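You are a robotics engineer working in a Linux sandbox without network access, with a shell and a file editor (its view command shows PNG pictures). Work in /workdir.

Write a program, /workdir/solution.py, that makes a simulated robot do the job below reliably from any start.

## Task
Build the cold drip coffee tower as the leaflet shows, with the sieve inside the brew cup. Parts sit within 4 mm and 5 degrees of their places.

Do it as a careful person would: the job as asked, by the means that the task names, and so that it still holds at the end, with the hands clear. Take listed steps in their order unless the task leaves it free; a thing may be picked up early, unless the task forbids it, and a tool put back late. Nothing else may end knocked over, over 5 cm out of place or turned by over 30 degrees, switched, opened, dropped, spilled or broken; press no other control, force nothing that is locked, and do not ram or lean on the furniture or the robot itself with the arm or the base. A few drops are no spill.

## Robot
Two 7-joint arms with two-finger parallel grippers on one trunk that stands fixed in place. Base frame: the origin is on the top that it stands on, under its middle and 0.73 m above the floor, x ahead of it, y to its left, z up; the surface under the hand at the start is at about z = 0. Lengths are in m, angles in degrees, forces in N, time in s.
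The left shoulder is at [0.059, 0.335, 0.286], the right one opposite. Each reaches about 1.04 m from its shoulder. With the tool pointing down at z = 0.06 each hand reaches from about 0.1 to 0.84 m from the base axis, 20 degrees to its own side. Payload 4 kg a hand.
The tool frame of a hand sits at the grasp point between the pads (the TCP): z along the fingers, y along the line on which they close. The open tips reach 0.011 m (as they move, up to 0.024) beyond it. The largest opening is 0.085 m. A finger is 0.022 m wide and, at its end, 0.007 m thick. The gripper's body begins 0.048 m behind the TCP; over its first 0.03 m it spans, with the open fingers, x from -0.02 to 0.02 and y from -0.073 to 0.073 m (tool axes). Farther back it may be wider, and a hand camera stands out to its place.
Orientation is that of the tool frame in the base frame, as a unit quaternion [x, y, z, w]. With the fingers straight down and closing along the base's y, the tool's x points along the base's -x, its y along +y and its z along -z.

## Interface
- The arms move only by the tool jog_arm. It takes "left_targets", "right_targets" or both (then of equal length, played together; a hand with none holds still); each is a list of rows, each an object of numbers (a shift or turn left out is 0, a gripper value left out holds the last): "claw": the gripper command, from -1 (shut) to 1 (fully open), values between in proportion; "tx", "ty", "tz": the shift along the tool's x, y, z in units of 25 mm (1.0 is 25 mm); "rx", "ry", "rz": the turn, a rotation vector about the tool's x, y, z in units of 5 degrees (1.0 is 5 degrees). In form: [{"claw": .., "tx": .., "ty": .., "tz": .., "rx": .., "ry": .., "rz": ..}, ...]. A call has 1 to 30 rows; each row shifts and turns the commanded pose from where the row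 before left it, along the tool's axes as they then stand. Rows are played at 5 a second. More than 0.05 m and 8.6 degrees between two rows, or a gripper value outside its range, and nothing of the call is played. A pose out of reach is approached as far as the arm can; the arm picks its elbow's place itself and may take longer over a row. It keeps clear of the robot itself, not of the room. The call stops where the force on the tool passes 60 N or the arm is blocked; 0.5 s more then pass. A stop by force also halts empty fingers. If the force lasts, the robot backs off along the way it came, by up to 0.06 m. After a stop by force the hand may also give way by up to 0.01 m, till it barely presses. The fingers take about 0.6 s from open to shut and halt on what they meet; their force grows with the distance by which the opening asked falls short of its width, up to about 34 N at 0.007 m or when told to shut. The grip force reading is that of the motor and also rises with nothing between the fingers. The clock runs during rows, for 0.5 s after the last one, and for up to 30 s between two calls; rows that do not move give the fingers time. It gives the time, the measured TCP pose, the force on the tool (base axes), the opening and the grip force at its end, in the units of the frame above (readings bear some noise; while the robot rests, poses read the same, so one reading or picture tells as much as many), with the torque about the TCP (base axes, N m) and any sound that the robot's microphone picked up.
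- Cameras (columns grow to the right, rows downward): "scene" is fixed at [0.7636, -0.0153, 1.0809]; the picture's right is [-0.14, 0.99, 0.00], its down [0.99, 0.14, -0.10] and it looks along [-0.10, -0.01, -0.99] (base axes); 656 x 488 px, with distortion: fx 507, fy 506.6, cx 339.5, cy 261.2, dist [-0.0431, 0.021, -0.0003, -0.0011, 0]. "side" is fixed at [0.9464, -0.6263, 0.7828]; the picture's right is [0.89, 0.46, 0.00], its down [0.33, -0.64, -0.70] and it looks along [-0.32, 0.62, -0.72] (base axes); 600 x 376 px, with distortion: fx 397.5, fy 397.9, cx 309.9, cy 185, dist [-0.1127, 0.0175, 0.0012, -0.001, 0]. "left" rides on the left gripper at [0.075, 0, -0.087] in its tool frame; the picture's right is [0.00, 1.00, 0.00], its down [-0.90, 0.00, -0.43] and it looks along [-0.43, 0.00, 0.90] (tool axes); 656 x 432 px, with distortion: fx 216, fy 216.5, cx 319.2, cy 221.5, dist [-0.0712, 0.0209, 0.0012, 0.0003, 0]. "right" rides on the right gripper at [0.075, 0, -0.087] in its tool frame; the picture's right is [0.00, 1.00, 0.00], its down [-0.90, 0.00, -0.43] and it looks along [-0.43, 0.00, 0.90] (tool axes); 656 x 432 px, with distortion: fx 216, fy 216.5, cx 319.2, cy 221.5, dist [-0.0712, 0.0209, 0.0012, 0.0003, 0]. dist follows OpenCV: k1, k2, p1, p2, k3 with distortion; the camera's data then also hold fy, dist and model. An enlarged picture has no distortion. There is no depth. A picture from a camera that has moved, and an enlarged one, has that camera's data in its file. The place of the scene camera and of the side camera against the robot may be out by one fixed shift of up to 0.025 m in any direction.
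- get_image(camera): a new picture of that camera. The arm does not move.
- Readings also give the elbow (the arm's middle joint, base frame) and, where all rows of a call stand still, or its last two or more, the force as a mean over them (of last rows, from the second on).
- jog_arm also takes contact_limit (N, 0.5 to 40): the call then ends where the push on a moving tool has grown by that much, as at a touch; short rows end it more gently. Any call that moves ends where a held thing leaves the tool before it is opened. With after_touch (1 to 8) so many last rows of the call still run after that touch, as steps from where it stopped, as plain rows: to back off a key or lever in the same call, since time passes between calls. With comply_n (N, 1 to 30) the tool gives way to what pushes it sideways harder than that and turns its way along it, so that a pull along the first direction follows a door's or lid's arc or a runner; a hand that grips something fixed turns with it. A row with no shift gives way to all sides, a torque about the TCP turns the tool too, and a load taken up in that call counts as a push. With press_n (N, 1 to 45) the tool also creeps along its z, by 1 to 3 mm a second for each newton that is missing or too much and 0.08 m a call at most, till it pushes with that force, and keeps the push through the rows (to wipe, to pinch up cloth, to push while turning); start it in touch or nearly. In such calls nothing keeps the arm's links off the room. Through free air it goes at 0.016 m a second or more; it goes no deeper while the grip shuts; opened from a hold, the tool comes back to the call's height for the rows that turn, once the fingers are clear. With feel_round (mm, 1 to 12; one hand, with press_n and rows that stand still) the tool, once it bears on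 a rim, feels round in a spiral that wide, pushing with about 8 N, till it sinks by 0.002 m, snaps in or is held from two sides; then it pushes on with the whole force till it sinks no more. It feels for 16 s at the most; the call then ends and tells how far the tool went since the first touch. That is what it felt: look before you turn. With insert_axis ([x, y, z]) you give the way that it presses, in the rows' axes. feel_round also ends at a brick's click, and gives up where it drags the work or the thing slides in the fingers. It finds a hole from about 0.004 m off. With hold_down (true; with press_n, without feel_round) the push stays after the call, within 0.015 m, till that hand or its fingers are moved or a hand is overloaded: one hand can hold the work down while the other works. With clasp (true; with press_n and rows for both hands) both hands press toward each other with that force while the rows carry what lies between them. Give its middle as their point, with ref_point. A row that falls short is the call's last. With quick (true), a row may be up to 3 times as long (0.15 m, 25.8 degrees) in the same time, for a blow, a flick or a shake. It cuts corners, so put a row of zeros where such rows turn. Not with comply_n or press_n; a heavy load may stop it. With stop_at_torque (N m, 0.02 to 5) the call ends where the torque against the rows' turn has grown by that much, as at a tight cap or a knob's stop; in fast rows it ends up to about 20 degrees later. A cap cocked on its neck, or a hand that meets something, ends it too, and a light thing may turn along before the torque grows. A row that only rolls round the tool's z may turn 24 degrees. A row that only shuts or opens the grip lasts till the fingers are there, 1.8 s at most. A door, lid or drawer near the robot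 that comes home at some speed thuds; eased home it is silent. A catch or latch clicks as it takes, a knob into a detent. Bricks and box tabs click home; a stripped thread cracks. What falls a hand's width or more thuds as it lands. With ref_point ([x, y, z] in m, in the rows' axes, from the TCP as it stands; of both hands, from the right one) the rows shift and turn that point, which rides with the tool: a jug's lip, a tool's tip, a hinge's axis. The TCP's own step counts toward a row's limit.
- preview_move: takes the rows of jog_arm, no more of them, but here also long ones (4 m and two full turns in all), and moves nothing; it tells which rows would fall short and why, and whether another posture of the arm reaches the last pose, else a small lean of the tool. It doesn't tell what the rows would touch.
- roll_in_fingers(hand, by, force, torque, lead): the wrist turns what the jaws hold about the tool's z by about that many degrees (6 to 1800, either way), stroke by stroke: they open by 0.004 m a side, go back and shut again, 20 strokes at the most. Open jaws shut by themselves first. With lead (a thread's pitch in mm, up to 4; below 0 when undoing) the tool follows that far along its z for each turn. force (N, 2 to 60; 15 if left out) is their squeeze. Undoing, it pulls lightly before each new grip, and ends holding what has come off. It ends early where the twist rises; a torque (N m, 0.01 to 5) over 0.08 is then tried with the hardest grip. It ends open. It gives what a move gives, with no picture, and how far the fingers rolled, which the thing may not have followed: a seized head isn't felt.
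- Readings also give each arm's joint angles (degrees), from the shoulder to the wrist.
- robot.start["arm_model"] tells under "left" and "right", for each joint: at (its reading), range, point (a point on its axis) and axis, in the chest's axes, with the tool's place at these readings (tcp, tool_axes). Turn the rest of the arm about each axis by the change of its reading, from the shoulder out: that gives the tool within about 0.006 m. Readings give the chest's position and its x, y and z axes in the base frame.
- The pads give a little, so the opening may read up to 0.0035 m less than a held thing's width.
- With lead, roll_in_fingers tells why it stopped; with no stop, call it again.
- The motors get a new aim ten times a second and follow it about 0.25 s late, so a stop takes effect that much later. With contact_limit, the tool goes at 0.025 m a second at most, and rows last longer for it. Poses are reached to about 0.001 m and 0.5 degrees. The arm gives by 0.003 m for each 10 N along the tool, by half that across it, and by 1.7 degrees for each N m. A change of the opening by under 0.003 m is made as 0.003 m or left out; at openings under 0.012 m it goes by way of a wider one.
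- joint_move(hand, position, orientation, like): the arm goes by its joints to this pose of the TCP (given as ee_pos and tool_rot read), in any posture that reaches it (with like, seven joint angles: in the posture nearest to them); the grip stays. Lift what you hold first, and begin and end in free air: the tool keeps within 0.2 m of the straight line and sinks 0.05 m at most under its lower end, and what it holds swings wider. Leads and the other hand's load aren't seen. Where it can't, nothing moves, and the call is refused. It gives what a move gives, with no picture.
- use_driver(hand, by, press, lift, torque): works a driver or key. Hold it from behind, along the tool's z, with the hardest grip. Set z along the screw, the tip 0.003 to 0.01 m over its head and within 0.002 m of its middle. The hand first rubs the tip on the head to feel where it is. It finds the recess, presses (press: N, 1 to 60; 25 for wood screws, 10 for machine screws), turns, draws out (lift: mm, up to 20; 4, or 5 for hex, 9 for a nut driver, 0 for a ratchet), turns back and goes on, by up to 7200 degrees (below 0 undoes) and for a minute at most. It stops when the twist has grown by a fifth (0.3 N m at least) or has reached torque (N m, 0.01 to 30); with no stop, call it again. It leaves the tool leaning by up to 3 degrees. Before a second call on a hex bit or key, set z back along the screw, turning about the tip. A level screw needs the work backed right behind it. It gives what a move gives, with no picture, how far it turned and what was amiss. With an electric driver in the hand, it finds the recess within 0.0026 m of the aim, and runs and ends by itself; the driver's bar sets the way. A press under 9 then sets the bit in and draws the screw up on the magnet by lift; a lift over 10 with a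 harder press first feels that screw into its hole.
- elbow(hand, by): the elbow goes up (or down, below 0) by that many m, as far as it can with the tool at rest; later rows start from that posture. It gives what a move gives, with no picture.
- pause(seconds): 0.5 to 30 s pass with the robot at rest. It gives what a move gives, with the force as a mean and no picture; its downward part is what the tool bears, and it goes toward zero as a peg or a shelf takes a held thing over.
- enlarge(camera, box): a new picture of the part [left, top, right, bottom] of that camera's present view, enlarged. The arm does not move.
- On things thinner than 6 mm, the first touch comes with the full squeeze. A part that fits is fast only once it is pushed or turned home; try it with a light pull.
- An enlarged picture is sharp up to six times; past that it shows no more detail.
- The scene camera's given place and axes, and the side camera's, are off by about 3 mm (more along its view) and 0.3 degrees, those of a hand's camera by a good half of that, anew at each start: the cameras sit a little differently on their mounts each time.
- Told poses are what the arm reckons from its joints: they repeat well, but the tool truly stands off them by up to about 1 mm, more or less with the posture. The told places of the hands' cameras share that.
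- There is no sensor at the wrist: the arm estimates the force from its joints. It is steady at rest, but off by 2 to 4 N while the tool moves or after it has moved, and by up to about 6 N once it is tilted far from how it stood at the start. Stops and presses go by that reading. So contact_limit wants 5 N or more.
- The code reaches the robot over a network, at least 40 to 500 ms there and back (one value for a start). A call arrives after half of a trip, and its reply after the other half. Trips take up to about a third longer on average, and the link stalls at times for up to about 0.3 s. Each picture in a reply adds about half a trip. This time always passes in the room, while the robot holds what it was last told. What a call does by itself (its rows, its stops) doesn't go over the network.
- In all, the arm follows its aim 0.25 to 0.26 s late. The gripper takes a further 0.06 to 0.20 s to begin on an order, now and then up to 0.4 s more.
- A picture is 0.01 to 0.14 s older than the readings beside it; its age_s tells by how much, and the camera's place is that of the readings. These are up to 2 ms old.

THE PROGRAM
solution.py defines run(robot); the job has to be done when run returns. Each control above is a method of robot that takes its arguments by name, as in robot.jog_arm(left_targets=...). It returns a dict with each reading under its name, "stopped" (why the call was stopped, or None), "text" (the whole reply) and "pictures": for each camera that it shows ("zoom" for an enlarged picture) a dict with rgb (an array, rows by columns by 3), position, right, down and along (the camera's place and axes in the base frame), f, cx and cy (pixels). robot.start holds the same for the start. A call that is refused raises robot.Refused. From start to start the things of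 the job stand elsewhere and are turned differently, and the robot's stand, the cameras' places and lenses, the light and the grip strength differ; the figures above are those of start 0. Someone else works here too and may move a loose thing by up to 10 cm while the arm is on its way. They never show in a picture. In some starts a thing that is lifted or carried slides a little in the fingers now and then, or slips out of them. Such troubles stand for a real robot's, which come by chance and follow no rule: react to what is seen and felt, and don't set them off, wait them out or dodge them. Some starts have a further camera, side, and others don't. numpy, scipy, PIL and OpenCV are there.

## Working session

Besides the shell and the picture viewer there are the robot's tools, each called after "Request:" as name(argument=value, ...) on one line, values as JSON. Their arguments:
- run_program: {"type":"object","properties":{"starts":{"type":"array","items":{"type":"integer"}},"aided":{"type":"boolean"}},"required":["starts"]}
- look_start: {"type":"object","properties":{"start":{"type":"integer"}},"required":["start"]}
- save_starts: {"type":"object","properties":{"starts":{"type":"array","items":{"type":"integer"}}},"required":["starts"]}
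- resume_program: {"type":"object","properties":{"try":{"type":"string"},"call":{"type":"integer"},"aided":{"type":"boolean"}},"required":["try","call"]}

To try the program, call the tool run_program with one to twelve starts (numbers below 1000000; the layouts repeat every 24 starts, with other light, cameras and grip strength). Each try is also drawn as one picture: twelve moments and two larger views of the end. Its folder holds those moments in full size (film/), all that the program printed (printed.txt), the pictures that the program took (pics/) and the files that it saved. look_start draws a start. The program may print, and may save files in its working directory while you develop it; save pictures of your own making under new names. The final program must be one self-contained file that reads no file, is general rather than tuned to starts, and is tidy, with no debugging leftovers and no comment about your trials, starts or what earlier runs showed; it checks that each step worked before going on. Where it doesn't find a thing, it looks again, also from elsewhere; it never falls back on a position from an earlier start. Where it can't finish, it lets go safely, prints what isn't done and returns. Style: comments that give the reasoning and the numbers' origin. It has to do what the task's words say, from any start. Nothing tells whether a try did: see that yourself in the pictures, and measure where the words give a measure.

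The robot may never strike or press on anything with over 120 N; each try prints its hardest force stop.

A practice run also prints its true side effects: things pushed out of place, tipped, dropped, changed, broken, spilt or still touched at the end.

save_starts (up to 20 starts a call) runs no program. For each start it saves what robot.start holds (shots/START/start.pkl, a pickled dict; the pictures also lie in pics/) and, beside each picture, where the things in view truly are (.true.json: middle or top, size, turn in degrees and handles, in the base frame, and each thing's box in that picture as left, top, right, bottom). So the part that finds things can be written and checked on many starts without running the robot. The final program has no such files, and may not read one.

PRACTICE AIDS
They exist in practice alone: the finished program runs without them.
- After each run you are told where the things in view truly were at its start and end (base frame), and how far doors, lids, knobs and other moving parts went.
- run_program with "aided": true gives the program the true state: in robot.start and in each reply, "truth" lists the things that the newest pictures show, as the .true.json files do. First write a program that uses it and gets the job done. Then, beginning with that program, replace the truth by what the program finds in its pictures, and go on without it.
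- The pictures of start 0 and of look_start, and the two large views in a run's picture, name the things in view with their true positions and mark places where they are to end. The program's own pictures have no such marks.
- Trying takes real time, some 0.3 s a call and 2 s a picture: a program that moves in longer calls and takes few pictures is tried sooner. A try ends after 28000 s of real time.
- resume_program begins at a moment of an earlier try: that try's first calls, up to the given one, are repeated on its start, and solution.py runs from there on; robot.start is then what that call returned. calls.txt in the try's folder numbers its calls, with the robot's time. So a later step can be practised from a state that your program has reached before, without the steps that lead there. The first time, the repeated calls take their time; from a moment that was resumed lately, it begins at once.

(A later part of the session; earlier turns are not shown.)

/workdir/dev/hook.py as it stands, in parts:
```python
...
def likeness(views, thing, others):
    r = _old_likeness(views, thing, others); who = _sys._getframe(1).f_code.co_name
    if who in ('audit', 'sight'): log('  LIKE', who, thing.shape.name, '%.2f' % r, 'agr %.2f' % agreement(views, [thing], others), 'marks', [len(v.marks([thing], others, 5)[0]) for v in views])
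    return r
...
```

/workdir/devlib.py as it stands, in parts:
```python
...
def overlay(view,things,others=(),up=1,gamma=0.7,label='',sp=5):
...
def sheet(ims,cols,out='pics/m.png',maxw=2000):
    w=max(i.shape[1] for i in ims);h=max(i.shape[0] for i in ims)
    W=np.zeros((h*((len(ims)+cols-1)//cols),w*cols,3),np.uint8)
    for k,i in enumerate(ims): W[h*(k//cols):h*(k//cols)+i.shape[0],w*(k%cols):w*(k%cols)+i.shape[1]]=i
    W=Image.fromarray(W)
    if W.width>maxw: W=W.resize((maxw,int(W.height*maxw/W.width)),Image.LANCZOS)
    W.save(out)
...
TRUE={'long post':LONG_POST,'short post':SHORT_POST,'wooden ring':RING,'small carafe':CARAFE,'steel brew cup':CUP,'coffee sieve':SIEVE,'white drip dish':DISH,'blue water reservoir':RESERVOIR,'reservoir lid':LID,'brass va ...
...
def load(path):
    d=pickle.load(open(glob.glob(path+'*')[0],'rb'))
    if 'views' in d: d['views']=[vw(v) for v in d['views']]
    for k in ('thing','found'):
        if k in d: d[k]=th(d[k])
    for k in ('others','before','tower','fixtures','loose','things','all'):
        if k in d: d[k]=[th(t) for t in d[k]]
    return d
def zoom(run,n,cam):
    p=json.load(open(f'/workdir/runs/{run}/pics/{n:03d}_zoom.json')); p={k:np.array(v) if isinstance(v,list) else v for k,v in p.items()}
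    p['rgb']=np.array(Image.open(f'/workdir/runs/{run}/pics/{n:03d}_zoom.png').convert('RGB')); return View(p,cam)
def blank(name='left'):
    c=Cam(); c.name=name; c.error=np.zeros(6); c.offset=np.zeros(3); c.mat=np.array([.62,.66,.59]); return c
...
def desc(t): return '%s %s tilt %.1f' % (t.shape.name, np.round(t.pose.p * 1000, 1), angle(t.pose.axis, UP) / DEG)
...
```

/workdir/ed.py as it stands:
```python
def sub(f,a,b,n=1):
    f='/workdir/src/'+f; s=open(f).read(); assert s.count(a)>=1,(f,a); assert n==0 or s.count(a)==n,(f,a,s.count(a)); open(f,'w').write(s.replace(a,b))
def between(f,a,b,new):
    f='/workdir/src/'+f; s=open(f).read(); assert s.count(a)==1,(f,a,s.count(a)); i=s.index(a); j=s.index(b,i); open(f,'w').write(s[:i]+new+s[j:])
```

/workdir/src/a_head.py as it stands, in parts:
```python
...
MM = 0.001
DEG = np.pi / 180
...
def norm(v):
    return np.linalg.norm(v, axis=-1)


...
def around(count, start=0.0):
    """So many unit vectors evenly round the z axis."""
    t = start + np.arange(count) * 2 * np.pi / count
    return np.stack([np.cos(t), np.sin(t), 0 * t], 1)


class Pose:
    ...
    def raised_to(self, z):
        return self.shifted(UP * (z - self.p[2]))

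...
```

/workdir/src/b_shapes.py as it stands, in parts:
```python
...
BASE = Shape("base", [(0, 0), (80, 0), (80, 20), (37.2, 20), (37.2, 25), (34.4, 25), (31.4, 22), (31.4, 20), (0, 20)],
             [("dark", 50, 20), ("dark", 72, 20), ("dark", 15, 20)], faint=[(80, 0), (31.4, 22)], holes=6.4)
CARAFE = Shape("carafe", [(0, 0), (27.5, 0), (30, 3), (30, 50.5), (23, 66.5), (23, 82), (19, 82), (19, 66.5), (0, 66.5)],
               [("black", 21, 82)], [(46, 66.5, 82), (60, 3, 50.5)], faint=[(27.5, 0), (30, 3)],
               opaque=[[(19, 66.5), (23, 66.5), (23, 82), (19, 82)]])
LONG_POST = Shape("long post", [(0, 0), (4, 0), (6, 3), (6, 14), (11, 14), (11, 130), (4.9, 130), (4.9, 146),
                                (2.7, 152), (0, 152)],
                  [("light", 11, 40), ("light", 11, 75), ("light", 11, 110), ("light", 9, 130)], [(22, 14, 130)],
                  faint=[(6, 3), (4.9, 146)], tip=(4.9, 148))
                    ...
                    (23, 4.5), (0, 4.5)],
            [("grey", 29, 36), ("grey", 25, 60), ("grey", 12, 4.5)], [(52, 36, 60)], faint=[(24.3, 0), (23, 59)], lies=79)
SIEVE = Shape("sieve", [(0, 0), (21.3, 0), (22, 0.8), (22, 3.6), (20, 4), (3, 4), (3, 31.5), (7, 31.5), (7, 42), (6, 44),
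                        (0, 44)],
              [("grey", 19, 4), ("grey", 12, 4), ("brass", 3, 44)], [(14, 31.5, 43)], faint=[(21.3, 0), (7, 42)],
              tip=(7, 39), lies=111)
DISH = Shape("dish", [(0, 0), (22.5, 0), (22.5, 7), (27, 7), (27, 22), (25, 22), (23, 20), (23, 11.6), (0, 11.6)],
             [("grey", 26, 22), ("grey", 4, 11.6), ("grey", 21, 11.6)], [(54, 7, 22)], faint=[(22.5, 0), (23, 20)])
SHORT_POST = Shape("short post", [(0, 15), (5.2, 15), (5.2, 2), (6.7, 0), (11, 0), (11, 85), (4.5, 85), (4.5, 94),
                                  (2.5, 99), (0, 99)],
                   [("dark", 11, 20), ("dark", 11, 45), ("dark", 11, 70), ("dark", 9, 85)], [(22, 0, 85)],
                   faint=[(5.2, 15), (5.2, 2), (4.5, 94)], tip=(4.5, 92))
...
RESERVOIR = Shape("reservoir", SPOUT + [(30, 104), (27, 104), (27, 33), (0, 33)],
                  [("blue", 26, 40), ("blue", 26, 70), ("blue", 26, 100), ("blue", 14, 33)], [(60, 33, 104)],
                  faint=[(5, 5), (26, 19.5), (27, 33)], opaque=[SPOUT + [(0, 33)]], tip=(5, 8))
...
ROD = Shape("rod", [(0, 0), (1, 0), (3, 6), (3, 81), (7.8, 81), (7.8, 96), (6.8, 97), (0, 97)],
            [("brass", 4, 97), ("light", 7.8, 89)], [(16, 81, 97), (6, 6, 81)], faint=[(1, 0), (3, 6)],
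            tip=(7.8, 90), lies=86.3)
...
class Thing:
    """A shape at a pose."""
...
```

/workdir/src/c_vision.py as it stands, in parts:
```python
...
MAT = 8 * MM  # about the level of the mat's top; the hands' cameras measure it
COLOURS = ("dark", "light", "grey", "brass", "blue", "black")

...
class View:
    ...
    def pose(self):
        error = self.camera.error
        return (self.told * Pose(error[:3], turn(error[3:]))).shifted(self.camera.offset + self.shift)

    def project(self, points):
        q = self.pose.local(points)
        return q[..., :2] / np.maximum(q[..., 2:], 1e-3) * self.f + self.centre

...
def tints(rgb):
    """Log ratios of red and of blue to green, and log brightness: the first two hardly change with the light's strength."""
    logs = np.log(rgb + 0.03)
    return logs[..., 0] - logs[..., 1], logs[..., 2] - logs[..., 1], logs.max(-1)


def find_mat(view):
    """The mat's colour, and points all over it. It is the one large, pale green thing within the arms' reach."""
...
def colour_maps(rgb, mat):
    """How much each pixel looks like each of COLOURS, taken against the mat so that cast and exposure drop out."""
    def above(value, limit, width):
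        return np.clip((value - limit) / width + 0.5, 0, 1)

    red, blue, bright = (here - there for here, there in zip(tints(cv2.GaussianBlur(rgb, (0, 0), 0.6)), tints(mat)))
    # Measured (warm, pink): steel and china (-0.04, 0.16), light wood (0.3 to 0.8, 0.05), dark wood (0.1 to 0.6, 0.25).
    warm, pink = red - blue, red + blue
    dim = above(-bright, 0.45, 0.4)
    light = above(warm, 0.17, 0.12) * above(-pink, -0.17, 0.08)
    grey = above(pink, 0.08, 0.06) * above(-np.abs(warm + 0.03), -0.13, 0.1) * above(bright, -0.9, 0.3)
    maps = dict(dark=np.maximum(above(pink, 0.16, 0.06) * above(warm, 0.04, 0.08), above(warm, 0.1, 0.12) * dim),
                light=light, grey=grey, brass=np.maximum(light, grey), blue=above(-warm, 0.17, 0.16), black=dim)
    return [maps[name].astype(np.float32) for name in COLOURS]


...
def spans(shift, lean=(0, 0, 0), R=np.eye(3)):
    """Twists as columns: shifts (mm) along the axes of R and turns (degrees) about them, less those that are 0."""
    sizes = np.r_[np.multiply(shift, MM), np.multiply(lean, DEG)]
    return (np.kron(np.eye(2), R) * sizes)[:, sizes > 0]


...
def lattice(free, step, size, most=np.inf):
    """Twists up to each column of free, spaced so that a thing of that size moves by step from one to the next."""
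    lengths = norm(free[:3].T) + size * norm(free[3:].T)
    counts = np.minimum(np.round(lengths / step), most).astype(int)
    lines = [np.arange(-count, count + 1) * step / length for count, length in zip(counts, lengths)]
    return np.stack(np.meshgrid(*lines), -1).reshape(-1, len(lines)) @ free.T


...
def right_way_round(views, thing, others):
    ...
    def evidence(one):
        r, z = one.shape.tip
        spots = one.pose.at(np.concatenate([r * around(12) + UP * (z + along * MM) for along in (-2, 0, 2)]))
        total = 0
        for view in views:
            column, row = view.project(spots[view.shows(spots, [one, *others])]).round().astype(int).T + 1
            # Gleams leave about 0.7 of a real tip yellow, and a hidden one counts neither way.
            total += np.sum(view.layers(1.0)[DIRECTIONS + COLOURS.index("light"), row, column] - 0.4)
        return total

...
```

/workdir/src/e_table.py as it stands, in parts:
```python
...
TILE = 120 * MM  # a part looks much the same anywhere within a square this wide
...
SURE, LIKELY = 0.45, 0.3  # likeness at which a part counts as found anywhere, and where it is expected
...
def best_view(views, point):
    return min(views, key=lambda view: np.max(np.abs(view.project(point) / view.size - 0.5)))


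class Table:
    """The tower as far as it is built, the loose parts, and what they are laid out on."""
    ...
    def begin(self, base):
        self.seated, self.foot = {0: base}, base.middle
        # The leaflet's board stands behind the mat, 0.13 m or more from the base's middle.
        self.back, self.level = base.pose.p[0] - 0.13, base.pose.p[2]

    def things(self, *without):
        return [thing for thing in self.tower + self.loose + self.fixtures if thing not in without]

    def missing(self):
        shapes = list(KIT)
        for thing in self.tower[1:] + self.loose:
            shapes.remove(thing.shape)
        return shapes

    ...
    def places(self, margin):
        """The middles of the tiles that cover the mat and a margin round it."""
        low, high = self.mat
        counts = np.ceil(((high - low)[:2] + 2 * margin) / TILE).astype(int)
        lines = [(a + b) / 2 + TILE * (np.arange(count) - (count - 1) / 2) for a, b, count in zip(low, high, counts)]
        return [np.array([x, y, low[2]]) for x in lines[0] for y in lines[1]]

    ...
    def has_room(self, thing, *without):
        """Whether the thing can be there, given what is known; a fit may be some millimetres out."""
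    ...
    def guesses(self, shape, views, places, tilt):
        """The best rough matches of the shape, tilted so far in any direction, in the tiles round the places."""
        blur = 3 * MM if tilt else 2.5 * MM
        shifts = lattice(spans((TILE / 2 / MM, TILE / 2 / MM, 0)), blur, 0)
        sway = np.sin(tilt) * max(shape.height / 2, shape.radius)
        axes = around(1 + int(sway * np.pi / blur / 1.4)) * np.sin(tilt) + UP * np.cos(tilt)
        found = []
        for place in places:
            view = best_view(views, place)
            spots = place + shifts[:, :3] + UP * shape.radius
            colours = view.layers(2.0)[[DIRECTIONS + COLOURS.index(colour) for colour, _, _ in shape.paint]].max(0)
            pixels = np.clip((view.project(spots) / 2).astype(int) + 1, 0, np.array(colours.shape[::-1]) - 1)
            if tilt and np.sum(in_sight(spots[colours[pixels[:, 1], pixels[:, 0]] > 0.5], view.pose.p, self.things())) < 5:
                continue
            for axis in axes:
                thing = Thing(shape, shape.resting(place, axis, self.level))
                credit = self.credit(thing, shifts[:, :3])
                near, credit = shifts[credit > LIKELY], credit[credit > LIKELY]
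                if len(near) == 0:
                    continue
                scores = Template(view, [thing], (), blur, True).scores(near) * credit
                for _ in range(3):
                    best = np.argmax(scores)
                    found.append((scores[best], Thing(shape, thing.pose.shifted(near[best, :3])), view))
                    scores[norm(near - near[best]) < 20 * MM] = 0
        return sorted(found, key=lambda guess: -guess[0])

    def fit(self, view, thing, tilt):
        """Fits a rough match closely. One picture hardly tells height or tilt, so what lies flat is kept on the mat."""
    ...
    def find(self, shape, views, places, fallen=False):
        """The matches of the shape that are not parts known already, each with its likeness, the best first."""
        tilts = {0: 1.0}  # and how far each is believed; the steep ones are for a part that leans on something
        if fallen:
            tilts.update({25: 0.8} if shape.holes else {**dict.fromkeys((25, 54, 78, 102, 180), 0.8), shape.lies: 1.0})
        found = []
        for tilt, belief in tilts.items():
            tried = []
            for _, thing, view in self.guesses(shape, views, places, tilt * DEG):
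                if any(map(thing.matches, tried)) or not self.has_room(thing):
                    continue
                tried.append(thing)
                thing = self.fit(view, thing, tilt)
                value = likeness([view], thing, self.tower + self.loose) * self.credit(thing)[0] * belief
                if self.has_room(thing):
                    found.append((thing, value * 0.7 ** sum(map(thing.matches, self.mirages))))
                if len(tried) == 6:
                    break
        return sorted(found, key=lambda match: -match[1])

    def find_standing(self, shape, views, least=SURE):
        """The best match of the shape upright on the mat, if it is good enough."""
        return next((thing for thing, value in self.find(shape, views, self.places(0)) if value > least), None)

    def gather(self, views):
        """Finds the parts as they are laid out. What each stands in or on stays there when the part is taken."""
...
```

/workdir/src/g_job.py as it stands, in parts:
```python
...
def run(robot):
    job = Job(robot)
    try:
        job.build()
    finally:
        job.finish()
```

```bash
cd /workdir; cat > e1.py <<'EOF'
from ed import *
sub('c_vision.py', 'COLOURS = ("dark", "light", "grey", "brass", "blue", "black")', 'COLOURS = ("dark", "light", "yellow", "grey", "brass", "blue", "black")')
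between('c_vision.py', '    red, blue, bright = (here - there for here', '    return [maps[name]', '''    rgb = cv2.GaussianBlur(rgb, (0, 0), 0.6)
    red, blue, bright = (here - there for here, there in zip(tints(rgb), tints(mat)))
    # Measured (warm, pink): steel and china (-0.04, 0.16), light wood (0.3 to 0.8, 0.05), dark wood (0.1 to 0.6, 0.25).
    warm, pink = red - blue, red + blue
    dim = above(-bright, 0.45, 0.4)
    yellow = above(warm, 0.17, 0.12) * above(-pink, -0.17, 0.08)
    grey = above(pink, 0.08, 0.06) * above(-np.abs(warm + 0.03), -0.13, 0.1) * above(bright, -0.9, 0.3)
    burnt = 0.8 * above(rgb[..., :2].min(-1), 0.97, 0.04)  # where red and green are both clipped, any bright thing may be
    light, grey = np.maximum(yellow, burnt), np.maximum(grey, burnt)
    maps = dict(dark=np.maximum(above(pink, 0.16, 0.06) * above(warm, 0.04, 0.08), above(warm, 0.1, 0.12) * dim), light=light,
                yellow=yellow, grey=grey, brass=np.maximum(light, grey), blue=above(-warm, 0.17, 0.16), black=dim)
''')
sub('c_vision.py', 'COLOURS.index("light"), row, column]', 'COLOURS.index("yellow"), row, column]')
sub('b_shapes.py', '[("black", 21, 82)], [(46, 66.5, 82), (60, 3, 50.5)], faint', '[("black", 21, 82), ("black", 21, 66.5)], [(46, 66.5, 82), (60, 3, 50.5)], faint')
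sub('b_shapes.py', '''            [("grey", 29, 36), ("grey", 25, 60), ("grey", 12, 4.5)], [(52, 36, 60)], faint=[(24.3, 0), (23, 59)], lies=79)''',
'''            [("grey", 29, 36), ("grey", 25, 60), ("grey", 12, 4.5), ("grey", 12, 0)], [(52, 36, 60)],
            faint=[(24.3, 0), (23, 59)], lies=79)''')
sub('b_shapes.py', '''              [("grey", 19, 4), ("grey", 12, 4), ("brass", 3, 44)], [(14, 31.5, 43)], faint=[(21.3, 0), (7, 42)],
              tip=(7, 39), lies=111)''', '''              [("grey", 19, 4), ("grey", 12, 4), ("brass", 3, 44), ("grey", 16, 0)], [(14, 31.5, 43)],
              faint=[(21.3, 0), (7, 42)], tip=(7, 39), lies=111)''')
sub('b_shapes.py', '''             [("grey", 26, 22), ("grey", 4, 11.6), ("grey", 21, 11.6)], [(54, 7, 22)], faint=[(22.5, 0), (23, 20)])''',
'''             [("grey", 26, 22), ("grey", 4, 11.6), ("grey", 21, 11.6), ("grey", 16, 0)], [(54, 7, 22)],
             faint=[(22.5, 0), (23, 20)])''')
EOF
python e1.py
cat > t63.py <<'EOF'
# the first finding of all parts, on the enlarged scene pictures of earlier tries
import os; os.environ['OMP_NUM_THREADS']=os.environ['OPENBLAS_NUM_THREADS']='1'
from devlib import *
cv2.setNumThreads(1)
def one(run):
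    n=int(run.split('start')[1]); cam=blank('scene'); V=[]
    for f in sorted(glob.glob(f'runs/{run}/pics/*_zoom.json'))[:6]:
        if json.load(open(f))['position'][2]<0.8: break
        V.append(zoom(run,int(os.path.basename(f)[:3]),cam))
    if len(V)<4: return None
    T=Table(); cam.mat,pts=find_mat(V[0]); T.mat=np.percentile(pts,(0.5,99.5),axis=0); V=V[1:]
    base=T.find_standing(BASE,V,LIKELY); T.begin(Thing(BASE,base.pose.raised_to(MAT))); T.gather(V)
    truth=[t for t in json.load(open(f'shots/{n%24}/pics/000_scene.true.json'))['things'] if t['name'] in TRUE]
    errs=[min(((np.array(x['centre'])-t.middle)[:2] for x in truth if TRUE[x['name']] is t.shape),key=norm,default=np.zeros(2)) for t in T.loose]
    off=np.median(errs,0)
    res=[(t.shape.name,likeness([best_view(V,t.middle)],t,T.things(t)),norm(e-off)) for t,e in zip(T.loose,errs)]
    miss=[s.name for s in T.missing() if not (s is RESERVOIR and n%24 in (0,4,11))]
    wrong=[(r[0],round(r[2]*1000)) for r in res if r[2]>0.012]
    if miss or wrong: print(run,n%24,'missing',miss,'wrong',wrong,flush=True)
    return n,res
if __name__=='__main__':
    runs={}
    for r in sorted(os.listdir('runs')):
        if int(r[:3])>=25 and os.path.exists(f'runs/{r}/pics/000_scene.png'): runs.setdefault(r.split('start')[1],r)
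    import multiprocessing as mp
    R=[r for r in mp.Pool(2).map(one,list(runs.values()),1) if r]; print(len(R),'starts')
    for s in dict.fromkeys(x[0] for n,r in R for x in r):
        X=sorted((x[1],n) for n,r in R for x in r if x[0]==s)
        print('%-11s'%s,np.percentile([x[0] for x in X],(5,25,50)).round(2),' '.join('%d:%.2f'%(n,v) for v,n in X[:5]))
EOF
time python t63.py
```

```text
026_start109 13 missing [] wrong [('rod', 15)]
029_start133 13 missing [] wrong [('rod', 18)]
029_start148 4 missing [] wrong [('rod', 15)]
032_start142 22 missing ['long post'] wrong []
033_start225 9 missing ['short post'] wrong []
037_start249 9 missing [] wrong [('rod', 15)]
037_start263 23 missing [] wrong [('rod', 13)]
038_start268 4 missing [] wrong [('rod', 18)]
040_start277 13 missing [] wrong [('rod', 16)]
041_start282 18 missing [] wrong [('rod', 17)]
042_start287 23 missing [] wrong [('rod', 15)]
042_start299 11 missing [] wrong [('long post', 289), ('rod', 297)]
051_start308 20 missing [] wrong [('rod', 19)]
70 starts
ring        [0.73 0.79 0.83] 267:0.59 155:0.66 267:0.68 133:0.68 274:0.70
carafe      [0.54 0.66 0.74] 306:0.52 265:0.53 304:0.54 308:0.54 243:0.54
cup         [0.75 0.78 0.8 ] 304:0.66 203:0.71 272:0.73 225:0.74 305:0.75
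dish        [0.61 0.64 0.68] 109:0.56 304:0.57 179:0.60 285:0.60 229:0.61
lid         [0.71 0.75 0.8 ] 274:0.68 172:0.69 267:0.71 249:0.71 307:0.71
sieve       [0.6  0.67 0.69] 266:0.54 265:0.58 134:0.59 304:0.60 172:0.60
long post   [0.79 0.84 0.86] 299:0.52 299:0.54 220:0.75 299:0.76 304:0.77
short post  [0.71 0.76 0.8 ] 225:0.66 275:0.68 155:0.68 137:0.69 155:0.69
rod         [0.58 0.69 0.73] 249:0.52 263:0.55 308:0.58 268:0.58 299:0.58
reservoir   [0.54 0.7  0.73] 246:0.50 222:0.52 294:0.52 267:0.55 270:0.57
real	4m29.056s
user	8m44.447s
sys	0m2.491s
```

```bash
cd /workdir; cat > t64.py <<'EOF'
from devlib import *
ims=[]
for run in ('029_start133','038_start268','051_start308','042_start299','032_start142','033_start225'):
    n=int(run.split('start')[1]); cam=blank('scene'); V=[]
    for f in sorted(glob.glob(f'runs/{run}/pics/*_zoom.json'))[:6]:
        if json.load(open(f))['position'][2]<0.8: break
        V.append(zoom(run,int(os.path.basename(f)[:3]),cam))
    T=Table(); cam.mat,pts=find_mat(V[0]); T.mat=np.percentile(pts,(0.5,99.5),axis=0); V=V[1:]
    base=T.find_standing(BASE,V,LIKELY); T.begin(Thing(BASE,base.pose.raised_to(MAT))); T.gather(V)
    print(run,len(V),V[0].pose.p,[desc(t) for t in T.loose if t.shape in (ROD,LONG_POST,SHORT_POST)],base.pose.p)
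    if n in(133,268,308,299):
        p=base.pose.p+(0.154,0.051,0.05); v=best_view(V,p); c=(v.project(p)*4).astype(int); m=220
        ims.append(overlay(v,[t for t in T.loose if norm(t.middle-p)<0.1],up=4,gamma=1,sp=3)[max(c[1]-m,0):c[1]+m,max(c[0]-m,0):c[0]+m])
    if n in(299,142,225):
        p=base.pose.p+((0.145,-0.31,0.08) if n!=225 else (0.145,0.31,0.05)); v=best_view(V,p); c=(v.project(p)*1.5).astype(int); m=220
        ims.append(overlay(v,T.loose,up=1.5,gamma=1,sp=5)[max(c[1]-m,0):c[1]+m,max(c[0]-m,0):c[0]+m])
sheet(ims,4)
EOF
python t64.py; cat runs/042_start299/printed.txt
```

```text
029_start133 4 [0.8217 0.0644 1.0517] ['long post [ 708.5 -162.4    8. ] tilt 0.0', 'long post [ 708.7 -221.2    8. ] tilt 0.0', 'long post [ 708.8 -280.     8. ] tilt 0.0', 'short post [707.4 330.4   8. ] tilt 0.0', 'short post [707.2 389.8   8. ] tilt 0.0', 'short post [707.1 449.4   8. ] tilt 0.0', 'rod [731.6 122.8   8. ] tilt 0.0'] [0.5642 0.084  0.008 ]
038_start268 4 [0.806  0.1466 1.0544] ['long post [ 681.3 -219.5    8. ] tilt 0.0', 'long post [ 681.4 -160.1    8. ] tilt 0.0', 'long post [ 681.  -278.8    8. ] tilt 0.0', 'short post [682.3 333.9   8. ] tilt 0.0', 'short post [682.6 452.7   8. ] tilt 0.0', 'short post [682.4 393.3   8. ] tilt 0.0', 'rod [706.7 130.8   8.4] tilt 0.0'] [0.5373 0.0871 0.008 ]
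051_start308 4 [0.7923 0.0369 1.0936] ['long post [ 688.  -191.6    8. ] tilt 0.0', 'long post [ 687.7 -251.     8. ] tilt 0.0', 'long post [ 687.2 -310.4    8. ] tilt 0.0', 'short post [691.6 303.4   8. ] tilt 0.0', 'short post [692.1 362.8   8. ] tilt 0.0', 'short post [692.5 422.2   8. ] tilt 0.0', 'rod [712.7  94.8   8. ] tilt 0.0'] [0.5456 0.0571 0.008 ]
042_start299 4 [ 0.7913 -0.2092  1.2014] ['long post [ 681.4 -297.8    8. ] tilt 0.0', 'long post [ 691. -235.    8.] tilt 0.0', 'long post [698.7 109.6   8. ] tilt 0.0', 'short post [684.7 318.8   8. ] tilt 0.0', 'short post [685.1 378.6   8. ] tilt 0.0', 'short post [685.4 438.4   8. ] tilt 0.0', 'rod [ 680.5 -174.9    8. ] tilt 0.0'] [0.5387 0.0712 0.008 ]
032_start142 4 [ 0.9217 -0.2726  1.3924] ['long post [ 705.5 -323.6    8. ] tilt 0.0', 'long post [ 705.4 -383.1    8. ] tilt 0.0', 'short post [706.8 232.5   8. ] tilt 0.0', 'short post [707.1 351.8   8. ] tilt 0.0', 'short post [706.9 292.1   8. ] tilt 0.0', 'rod [714.8  35.7   8. ] tilt 0.0'] [ 0.5619 -0.0152  0.008 ]
033_start225 4 [0.7818 0.2924 1.0237] ['long post [ 683.  -273.7    8. ] tilt 0.0', 'long post [ 682.9 -332.4    8. ] tilt 0.0', 'long post [ 682.7 -391.4    8. ] tilt 0.0', 'short post [683.8 338.1   8. ] tilt 0.0', 'short post [683.8 278.8   8. ] tilt 0.0', 'rod [692.5  23.4   8. ] tilt 0.0'] [ 0.5402 -0.0269  0.008 ]
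Trouble: the reservoir could not be taken as it lay.
Trouble: the rod has been moved.
Trouble: the long post is not where it was seen.
Trouble: the rod is not where it was seen.
Trouble: the rod could not be taken as it lay.
Trouble: the rod is not where it was seen.
The tower is built.
```

View /workdir/pics/m.png

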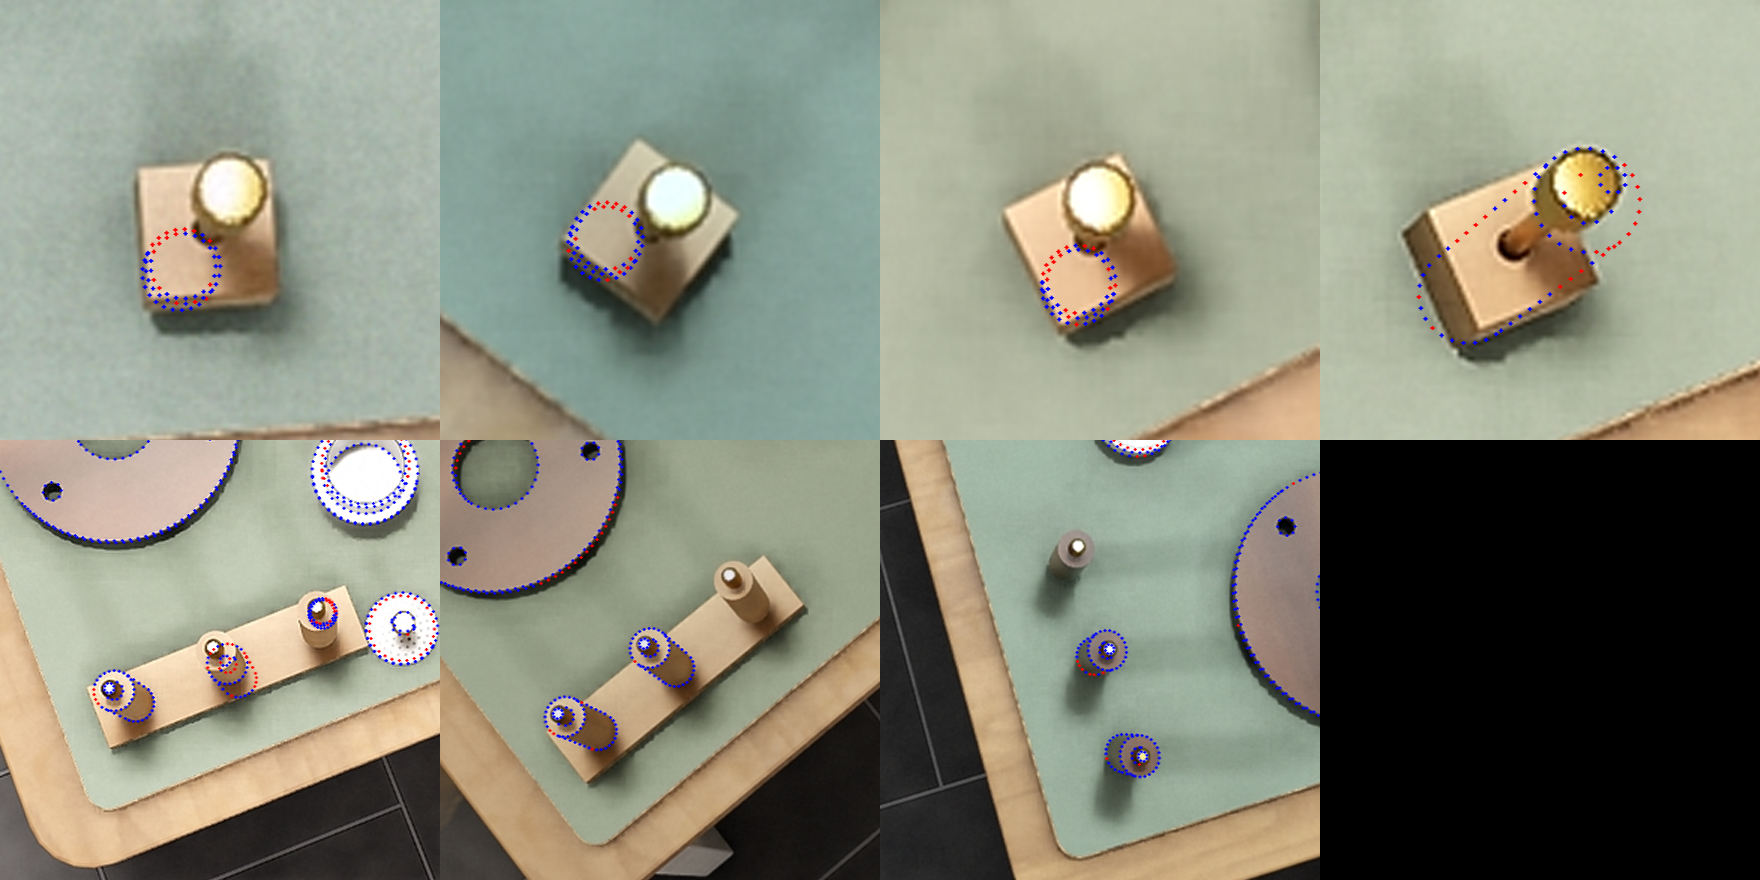

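```bash
cd /workdir; cat > t65.py <<'EOF'
from devlib import *
for run,shape in (('029_start133',ROD),('042_start299',LONG_POST),('032_start142',LONG_POST),('033_start225',SHORT_POST)):
    n=int(run.split('start')[1]); cam=blank('scene'); V=[]
    for f in sorted(glob.glob(f'runs/{run}/pics/*_zoom.json'))[:6]:
        if json.load(open(f))['position'][2]<0.8: break
        V.append(zoom(run,int(os.path.basename(f)[:3]),cam))
    T=Table(); cam.mat,pts=find_mat(V[0]); T.mat=np.percentile(pts,(0.5,99.5),axis=0); V=V[1:]
    base=T.find_standing(BASE,V,LIKELY); T.begin(Thing(BASE,base.pose.raised_to(MAT)))
    for s in T.missing():
        if s is shape: break
        T.loose+=filter(None,[T.find_standing(s,V)])
    t0=time.time(); G=T.guesses(shape,V,T.places(0),0); print(run,len(T.places(0)),'%.2fs'%(time.time()-t0)); k=0
    for sc,t,v in G:
        if not T.has_room(t): continue
        t0=time.time(); f=T.fit(v,t,0); print('   %.2f'%sc,(t.pose.p[:2]*1000).round(),'->',(f.pose.p[:2]*1000).round(),'%.2f'%likeness([v],f,T.things()),'%.2fs'%(time.time()-t0)); k+=1
        if k==12: break
EOF
python t65.py
```

```text
029_start133 21 0.09s
   0.41 [ 706. -295.] -> [ 706. -295.] 0.00 0.04s
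   0.36 [731. 123.] -> [732. 123.] 0.59 0.04s
   0.34 [ 728. -162.] -> [ 728. -162.] 0.45 0.04s
   0.33 [ 728. -130.] -> [ 728. -129.] 0.48 0.04s
   0.30 [ 728. -217.] -> [ 728. -217.] 0.45 0.04s
   0.29 [723. -87.] -> [725. -86.] 0.41 0.04s
   0.27 [713. 135.] -> [717. 134.] 0.69 0.04s
   0.27 [716. 365.] -> [715. 370.] 0.46 0.04s
   0.26 [716. 418.] -> [716. 418.] 0.33 0.04s
   0.20 [776. 263.] -> [775. 259.] 0.46 0.04s
   0.19 [458. 215.] -> [462. 212.] 0.38 0.04s
   0.19 [526. 253.] -> [526. 253.] 0.33 0.04s
042_start299 21 0.10s
   0.35 [ 683. -297.] -> [ 681. -298.] 0.77 0.03s
   0.30 [ 698. -180.] -> [ 698. -179.] 0.39 0.03s
   0.29 [688. 373.] -> [686. 373.] 0.38 0.03s
   0.28 [ 690. -235.] -> [ 691. -235.] 0.52 0.03s
   0.28 [698. 110.] -> [699. 110.] 0.47 0.03s
   0.26 [688. 420.] -> [688. 420.] 0.42 0.03s
   0.25 [688. 310.] -> [686. 313.] 0.37 0.03s
   0.25 [688. 353.] -> [689. 355.] 0.37 0.03s
   0.21 [753. 380.] -> [760. 379.] 0.36 0.03s
   0.19 [ 753. -347.] -> [ 754. -344.] 0.28 0.03s
   0.17 [ 695. -220.] -> [ 695. -221.] 0.30 0.03s
   0.17 [ 688. -162.] -> [ 688. -163.] 0.28 0.03s
032_start142 21 0.10s
   0.35 [ 706. -384.] -> [ 705. -383.] 0.83 0.03s
   0.33 [ 721. -264.] -> [ 722. -264.] 0.44 0.03s
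   0.31 [ 704. -324.] -> [ 706. -324.] 0.86 0.03s
   0.29 [709. 346.] -> [709. 347.] 0.44 0.03s
   0.28 [716. 326.] -> [716. 326.] 0.33 0.03s
   0.25 [721.  24.] -> [724.  27.] 0.40 0.03s
   0.25 [709. 286.] -> [709. 287.] 0.35 0.03s
   0.25 [709. 284.] -> [709. 287.] 0.33 0.03s
   0.23 [714. 216.] -> [714. 215.] 0.30 0.03s
   0.21 [716. 264.] -> [716. 269.] 0.31 0.03s
   0.20 [ 724. -319.] -> [ 723. -320.] 0.41 0.03s
   0.20 [ 716. -301.] -> [ 716. -300.] 0.27 0.03s
033_start225 21 0.09s
   0.32 [683. 337.] -> [684. 338.] 0.74 0.03s
   0.26 [685. 280.] -> [684. 279.] 0.66 0.03s
   0.25 [ 678. -303.] -> [ 678. -303.] 0.00 0.03s
   0.24 [563. 337.] -> [567. 340.] 0.31 0.03s
   0.23 [ 678. -430.] -> [ 678. -427.] 0.08 0.03s
   0.21 [705.  32.] -> [704.  32.] 0.29 0.03s
   0.21 [ 678. -365.] -> [ 679. -364.] 0.36 0.03s
   0.20 [ 473. -285.] -> [ 474. -284.] 0.31 0.04s
   0.19 [ 585. -333.] -> [ 586. -333.] 0.30 0.04s
   0.19 [545. 350.] -> [544. 349.] 0.29 0.03s
   0.19 [ 695. -348.] -> [ 696. -347.] 0.28 0.04s
   0.18 [685. 222.] -> [684. 219.] 0.58 0.03s
```

```bash
cd /workdir; cat > e1.py <<'EOF'
from ed import *
sub('e_table.py', '''        blur = 3 * MM if tilt else 2.5 * MM
        shifts = lattice(spans((TILE / 2 / MM, TILE / 2 / MM, 0)), blur, 0)
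''', '''        blur, half = 3 * MM, TILE / 2
        if not tilt:  # seen end on, a post shows little but its small top, and its side changes fast from place to place
            blur, half = np.clip(shape.radius / 8, 1.3 * MM, 2.5 * MM), TILE / 4
            places = [place + half * np.sign(corner) for place in places for corner in around(4, 45 * DEG)]
        shifts = lattice(spans((half / MM, half / MM, 0)), blur, 0)
''')
sub('e_table.py', 'scores[norm(near - near[best]) < 20 * MM] = 0', 'scores[norm(near - near[best]) < 7 * blur] = 0')
sub('e_table.py', 'if len(tried) == 6:', 'if len(tried) == (6 if tilt else 12):')
EOF
python e1.py; python t65.py; time python t63.py
```

```text
029_start133 21 0.34s
   0.45 [716. 134.] -> [717. 134.] 0.68 0.04s
   0.37 [ 728. -220.] -> [ 728. -219.] 0.47 0.04s
   0.36 [732. 122.] -> [732. 122.] 0.59 0.03s
   0.36 [ 728. -162.] -> [ 728. -162.] 0.46 0.04s
   0.36 [719. 134.] -> [718. 133.] 0.64 0.03s
   0.35 [ 705. -295.] -> [ 705. -295.] 0.00 0.03s
   0.33 [ 729. -256.] -> [ 729. -257.] 0.46 0.04s
   0.32 [ 729. -128.] -> [ 729. -128.] 0.47 0.04s
   0.32 [714. -94.] -> [714. -94.] 0.53 0.04s
   0.30 [ 729. -271.] -> [ 729. -271.] 0.42 0.04s
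   0.29 [714. -95.] -> [714. -94.] 0.54 0.04s
   0.28 [ 728. -145.] -> [ 728. -146.] 0.41 0.04s
042_start299 21 0.36s
   0.44 [ 682. -298.] -> [ 681. -298.] 0.77 0.03s
   0.42 [ 682. -238.] -> [ 682. -238.] 0.79 0.03s
   0.40 [ 682. -178.] -> [ 682. -179.] 0.81 0.03s
   0.35 [ 691. -181.] -> [ 691. -181.] 0.53 0.03s
   0.30 [699. 110.] -> [699. 109.] 0.48 0.03s
   0.28 [ 692. -179.] -> [ 692. -180.] 0.52 0.03s
   0.28 [ 691. -235.] -> [ 691. -235.] 0.51 0.03s
   0.27 [ 692. -235.] -> [ 687. -237.] 0.51 0.03s
   0.27 [ 690. -290.] -> [ 690. -291.] 0.50 0.03s
   0.26 [ 690. -291.] -> [ 690. -291.] 0.51 0.03s
   0.25 [ 692. -290.] -> [ 691. -291.] 0.52 0.03s
   0.25 [686. 313.] -> [686. 313.] 0.39 0.03s
032_start142 21 0.36s
   0.53 [ 705. -383.] -> [ 705. -383.] 0.83 0.03s
   0.52 [ 705. -264.] -> [ 706. -264.] 0.87 0.03s
   0.50 [ 705. -324.] -> [ 706. -324.] 0.86 0.03s
   0.37 [ 716. -264.] -> [ 712. -264.] 0.57 0.03s
   0.34 [ 721. -264.] -> [ 722. -265.] 0.46 0.03s
   0.30 [ 715. -321.] -> [ 711. -322.] 0.52 0.03s
   0.29 [709. 345.] -> [709. 346.] 0.45 0.03s
   0.27 [724.  26.] -> [725.  27.] 0.40 0.03s
   0.27 [ 715. -379.] -> [ 714. -379.] 0.46 0.03s
   0.26 [709. 343.] -> [709. 346.] 0.45 0.03s
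   0.25 [716. 326.] -> [716. 326.] 0.35 0.03s
   0.25 [ 716. -321.] -> [ 710. -322.] 0.51 0.03s
033_start225 21 0.34s
   0.48 [683. 339.] -> [684. 338.] 0.74 0.03s
   0.37 [683. 279.] -> [684. 279.] 0.66 0.03s
   0.31 [ 678. -302.] -> [ 678. -302.] 0.00 0.03s
   0.27 [683. 220.] -> [684. 219.] 0.58 0.03s
   0.26 [ 678. -425.] -> [ 678. -425.] 0.00 0.03s
   0.25 [ 681. -293.] -> [ 680. -293.] 0.00 0.03s
   0.24 [ 679. -364.] -> [ 678. -364.] 0.00 0.03s
   0.21 [ 678. -435.] -> [ 677. -434.] 0.17 0.04s
   0.20 [703.  31.] -> [704.  31.] 0.30 0.04s
   0.20 [565. 341.] -> [567. 340.] 0.33 0.04s
   0.19 [ 696. -347.] -> [ 696. -347.] 0.27 0.04s
   0.19 [ 585. -335.] -> [ 585. -334.] 0.26 0.04s
70 starts
ring        [0.73 0.79 0.83] 267:0.59 155:0.66 267:0.68 133:0.68 274:0.70
carafe      [0.54 0.66 0.74] 306:0.52 243:0.53 265:0.53 304:0.54 308:0.54
cup         [0.75 0.78 0.8 ] 304:0.66 203:0.71 272:0.73 225:0.74 305:0.75
dish        [0.61 0.64 0.67] 109:0.56 304:0.57 179:0.60 285:0.60 229:0.61
lid         [0.71 0.75 0.79] 274:0.68 172:0.69 267:0.71 249:0.71 307:0.71
sieve       [0.6  0.67 0.69] 266:0.54 265:0.58 134:0.59 304:0.60 172:0.60
long post   [0.8  0.83 0.87] 220:0.75 304:0.76 299:0.77 107:0.77 274:0.78
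short post  [0.71 0.76 0.8 ] 225:0.58 225:0.66 275:0.68 137:0.69 155:0.69
rod         [0.66 0.71 0.74] 267:0.63 268:0.65 292:0.65 302:0.65 172:0.67
reservoir   [0.54 0.7  0.73] 246:0.50 222:0.52 294:0.52 267:0.55 245:0.56
real	8m31.494s
user	16m43.301s
sys	0m1.702s
```

```bash
cd /workdir; md5sum solution.py old/final_b.py old/final_c.py; diff <(cat old/src_050/*.py) <(cat src/*.py) | cut -c1-150; grep -n "self.level\|table.level" src/*.py | cut -c1-170
```

```text
e4dde3b7e1672606578945470a8ace19  solution.py
e4dde3b7e1672606578945470a8ace19  old/final_b.py
84eba1f646e6c60ec686d95e7b247cb7  old/final_c.py
246c246
<                [("black", 21, 82)], [(46, 66.5, 82), (60, 3, 50.5)], faint=[(27.5, 0), (30, 3)],
---
>                [("black", 21, 82), ("black", 21, 66.5)], [(46, 66.5, 82), (60, 3, 50.5)], faint=[(27.5, 0), (30, 3)],
257c257,258
<             [("grey", 29, 36), ("grey", 25, 60), ("grey", 12, 4.5)], [(52, 36, 60)], faint=[(24.3, 0), (23, 59)], lies=79)
---
>             [("grey", 29, 36), ("grey", 25, 60), ("grey", 12, 4.5), ("grey", 12, 0)], [(52, 36, 60)],
>             faint=[(24.3, 0), (23, 59)], lies=79)
260,261c261,262
<               [("grey", 19, 4), ("grey", 12, 4), ("brass", 3, 44)], [(14, 31.5, 43)], faint=[(21.3, 0), (7, 42)],
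<               tip=(7, 39), lies=111)
---
>               [("grey", 19, 4), ("grey", 12, 4), ("brass", 3, 44), ("grey", 16, 0)], [(14, 31.5, 43)],
>               faint=[(21.3, 0), (7, 42)], tip=(7, 39), lies=111)
263c264,265
<              [("grey", 26, 22), ("grey", 4, 11.6), ("grey", 21, 11.6)], [(54, 7, 22)], faint=[(22.5, 0), (23, 20)])
---
>              [("grey", 26, 22), ("grey", 4, 11.6), ("grey", 21, 11.6), ("grey", 16, 0)], [(54, 7, 22)],
>              faint=[(22.5, 0), (23, 20)])
343c345
< COLOURS = ("dark", "light", "grey", "brass", "blue", "black")
---
> COLOURS = ("dark", "light", "yellow", "grey", "brass", "blue", "black")
530c532,533
<     red, blue, bright = (here - there for here, there in zip(tints(cv2.GaussianBlur(rgb, (0, 0), 0.6)), tints(mat)))
---
>     rgb = cv2.GaussianBlur(rgb, (0, 0), 0.6)
>     red, blue, bright = (here - there for here, there in zip(tints(rgb), tints(mat)))
534c537
<     light = above(warm, 0.17, 0.12) * above(-pink, -0.17, 0.08)
---
>     yellow = above(warm, 0.17, 0.12) * above(-pink, -0.17, 0.08)
536,537c539,542
<     maps = dict(dark=np.maximum(above(pink, 0.16, 0.06) * above(warm, 0.04, 0.08), above(warm, 0.1, 0.12) * dim),
<                 light=light, grey=grey, brass=np.maximum(light, grey), blue=above(-warm, 0.17, 0.16), black=dim)
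---
>     burnt = 0.8 * above(rgb[..., :2].min(-1), 0.97, 0.04)  # where red and green are both clipped, any bright thing may be
>     light, grey = np.maximum(yellow, burnt), np.maximum(grey, burnt)
>     maps = dict(dark=np.maximum(above(pink, 0.16, 0.06) * above(warm, 0.04, 0.08), above(warm, 0.1, 0.12) * dim), light=light,
>                 yellow=yellow, grey=grey, brass=np.maximum(light, grey), blue=above(-warm, 0.17, 0.16), black=dim)
707c712
<             total += np.sum(view.layers(1.0)[DIRECTIONS + COLOURS.index("light"), row, column] - 0.4)
---
>             total += np.sum(view.layers(1.0)[DIRECTIONS + COLOURS.index("yellow"), row, column] - 0.4)
1121,1122c1126,1130
<         blur = 3 * MM if tilt else 2.5 * MM
<         shifts = lattice(spans((TILE / 2 / MM, TILE / 2 / MM, 0)), blur, 0)
---
>         blur, half = 3 * MM, TILE / 2
>         if not tilt:  # seen end on, a post shows little but its small top, and its side changes fast from place to place
>             blur, half = np.clip(shape.radius / 8, 1.3 * MM, 2.5 * MM), TILE / 4
>             places = [place + half * np.sign(corner) for place in places for corner in around(4, 45 * DEG)]
>         shifts = lattice(spans((half / MM, half / MM, 0)), blur, 0)
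1143c1151
<                     scores[norm(near - near[best]) < 20 * MM] = 0
---
>                     scores[norm(near - near[best]) < 7 * blur] = 0
1181c1189
<                 if len(tried) == 6:
---
>                 if len(tried) == (6 if tilt else 12):
src/e_table.py:31:        self.level = MAT
src/e_table.py:42:        self.back, self.level = base.pose.p[0] - 0.13, base.pose.p[2]
src/e_table.py:165:                thing = Thing(shape, shape.resting(place, axis, self.level))
src/e_table.py:192:        sunk = max(shape.resting(thing.middle, thing.pose.axis, self.level).p[2] - thing.pose.p[2], 0)
src/e_table.py:223:            return [Thing(shapes[thing.shape], Pose(thing.pose.p).raised_to(self.level))
src/f_plan.py:114:        order = order[tools[order].at(skin)[..., 2].min(-1) > self.table.level + least]
src/f_plan.py:193:            tools = tools.shifted(np.outer(self.table.level + 1.6 * MM - tools.at(tips)[..., 2].min(1), UP))
src/f_plan.py:245:            gap = min(self.table.clearance(clouds, without, hand).min(), clouds[..., 2].min() - self.table.level)
src/f_plan.py:269:            if strains[index] < 1 and min(gap, cloud[:, 2].min() - self.table.level) > 45 * MM:
src/g_job.py:147:        stations = [np.array([(low[0] + high[0]) / 2, y, table.level]) for y in np.linspace(low[1] + 0.05, high[1] - 0.05, 5)]
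src/g_job.py:222:            flat = Thing(thing.shape, thing.shape.resting(found.middle, thing.shape.lying(found.pose.axis), table.level))
src/g_job.py:226:        borne = -8 * MM < found.skin[:, 2].min() - table.level < 25 * MM  # by the mat, a fixture or the base
src/g_job.py:461:        resting = Thing(thing.shape, thing.shape.resting(thing.middle, axis, self.table.level))
src/g_job.py:479:            thing.pose = settled = Pose(spot.pose.p).raised_to(self.table.level) if spot.pose.axis[2] > 0.5 else spot.pose
src/g_job.py:541:                stand.pose = Pose(stand.pose.p).raised_to(table.level)
src/g_job.py:585:        arm.feel(arm.pose.shifted(UP * (self.table.level - arm.load.skin[:, 2].min())), 4 * MM)
```

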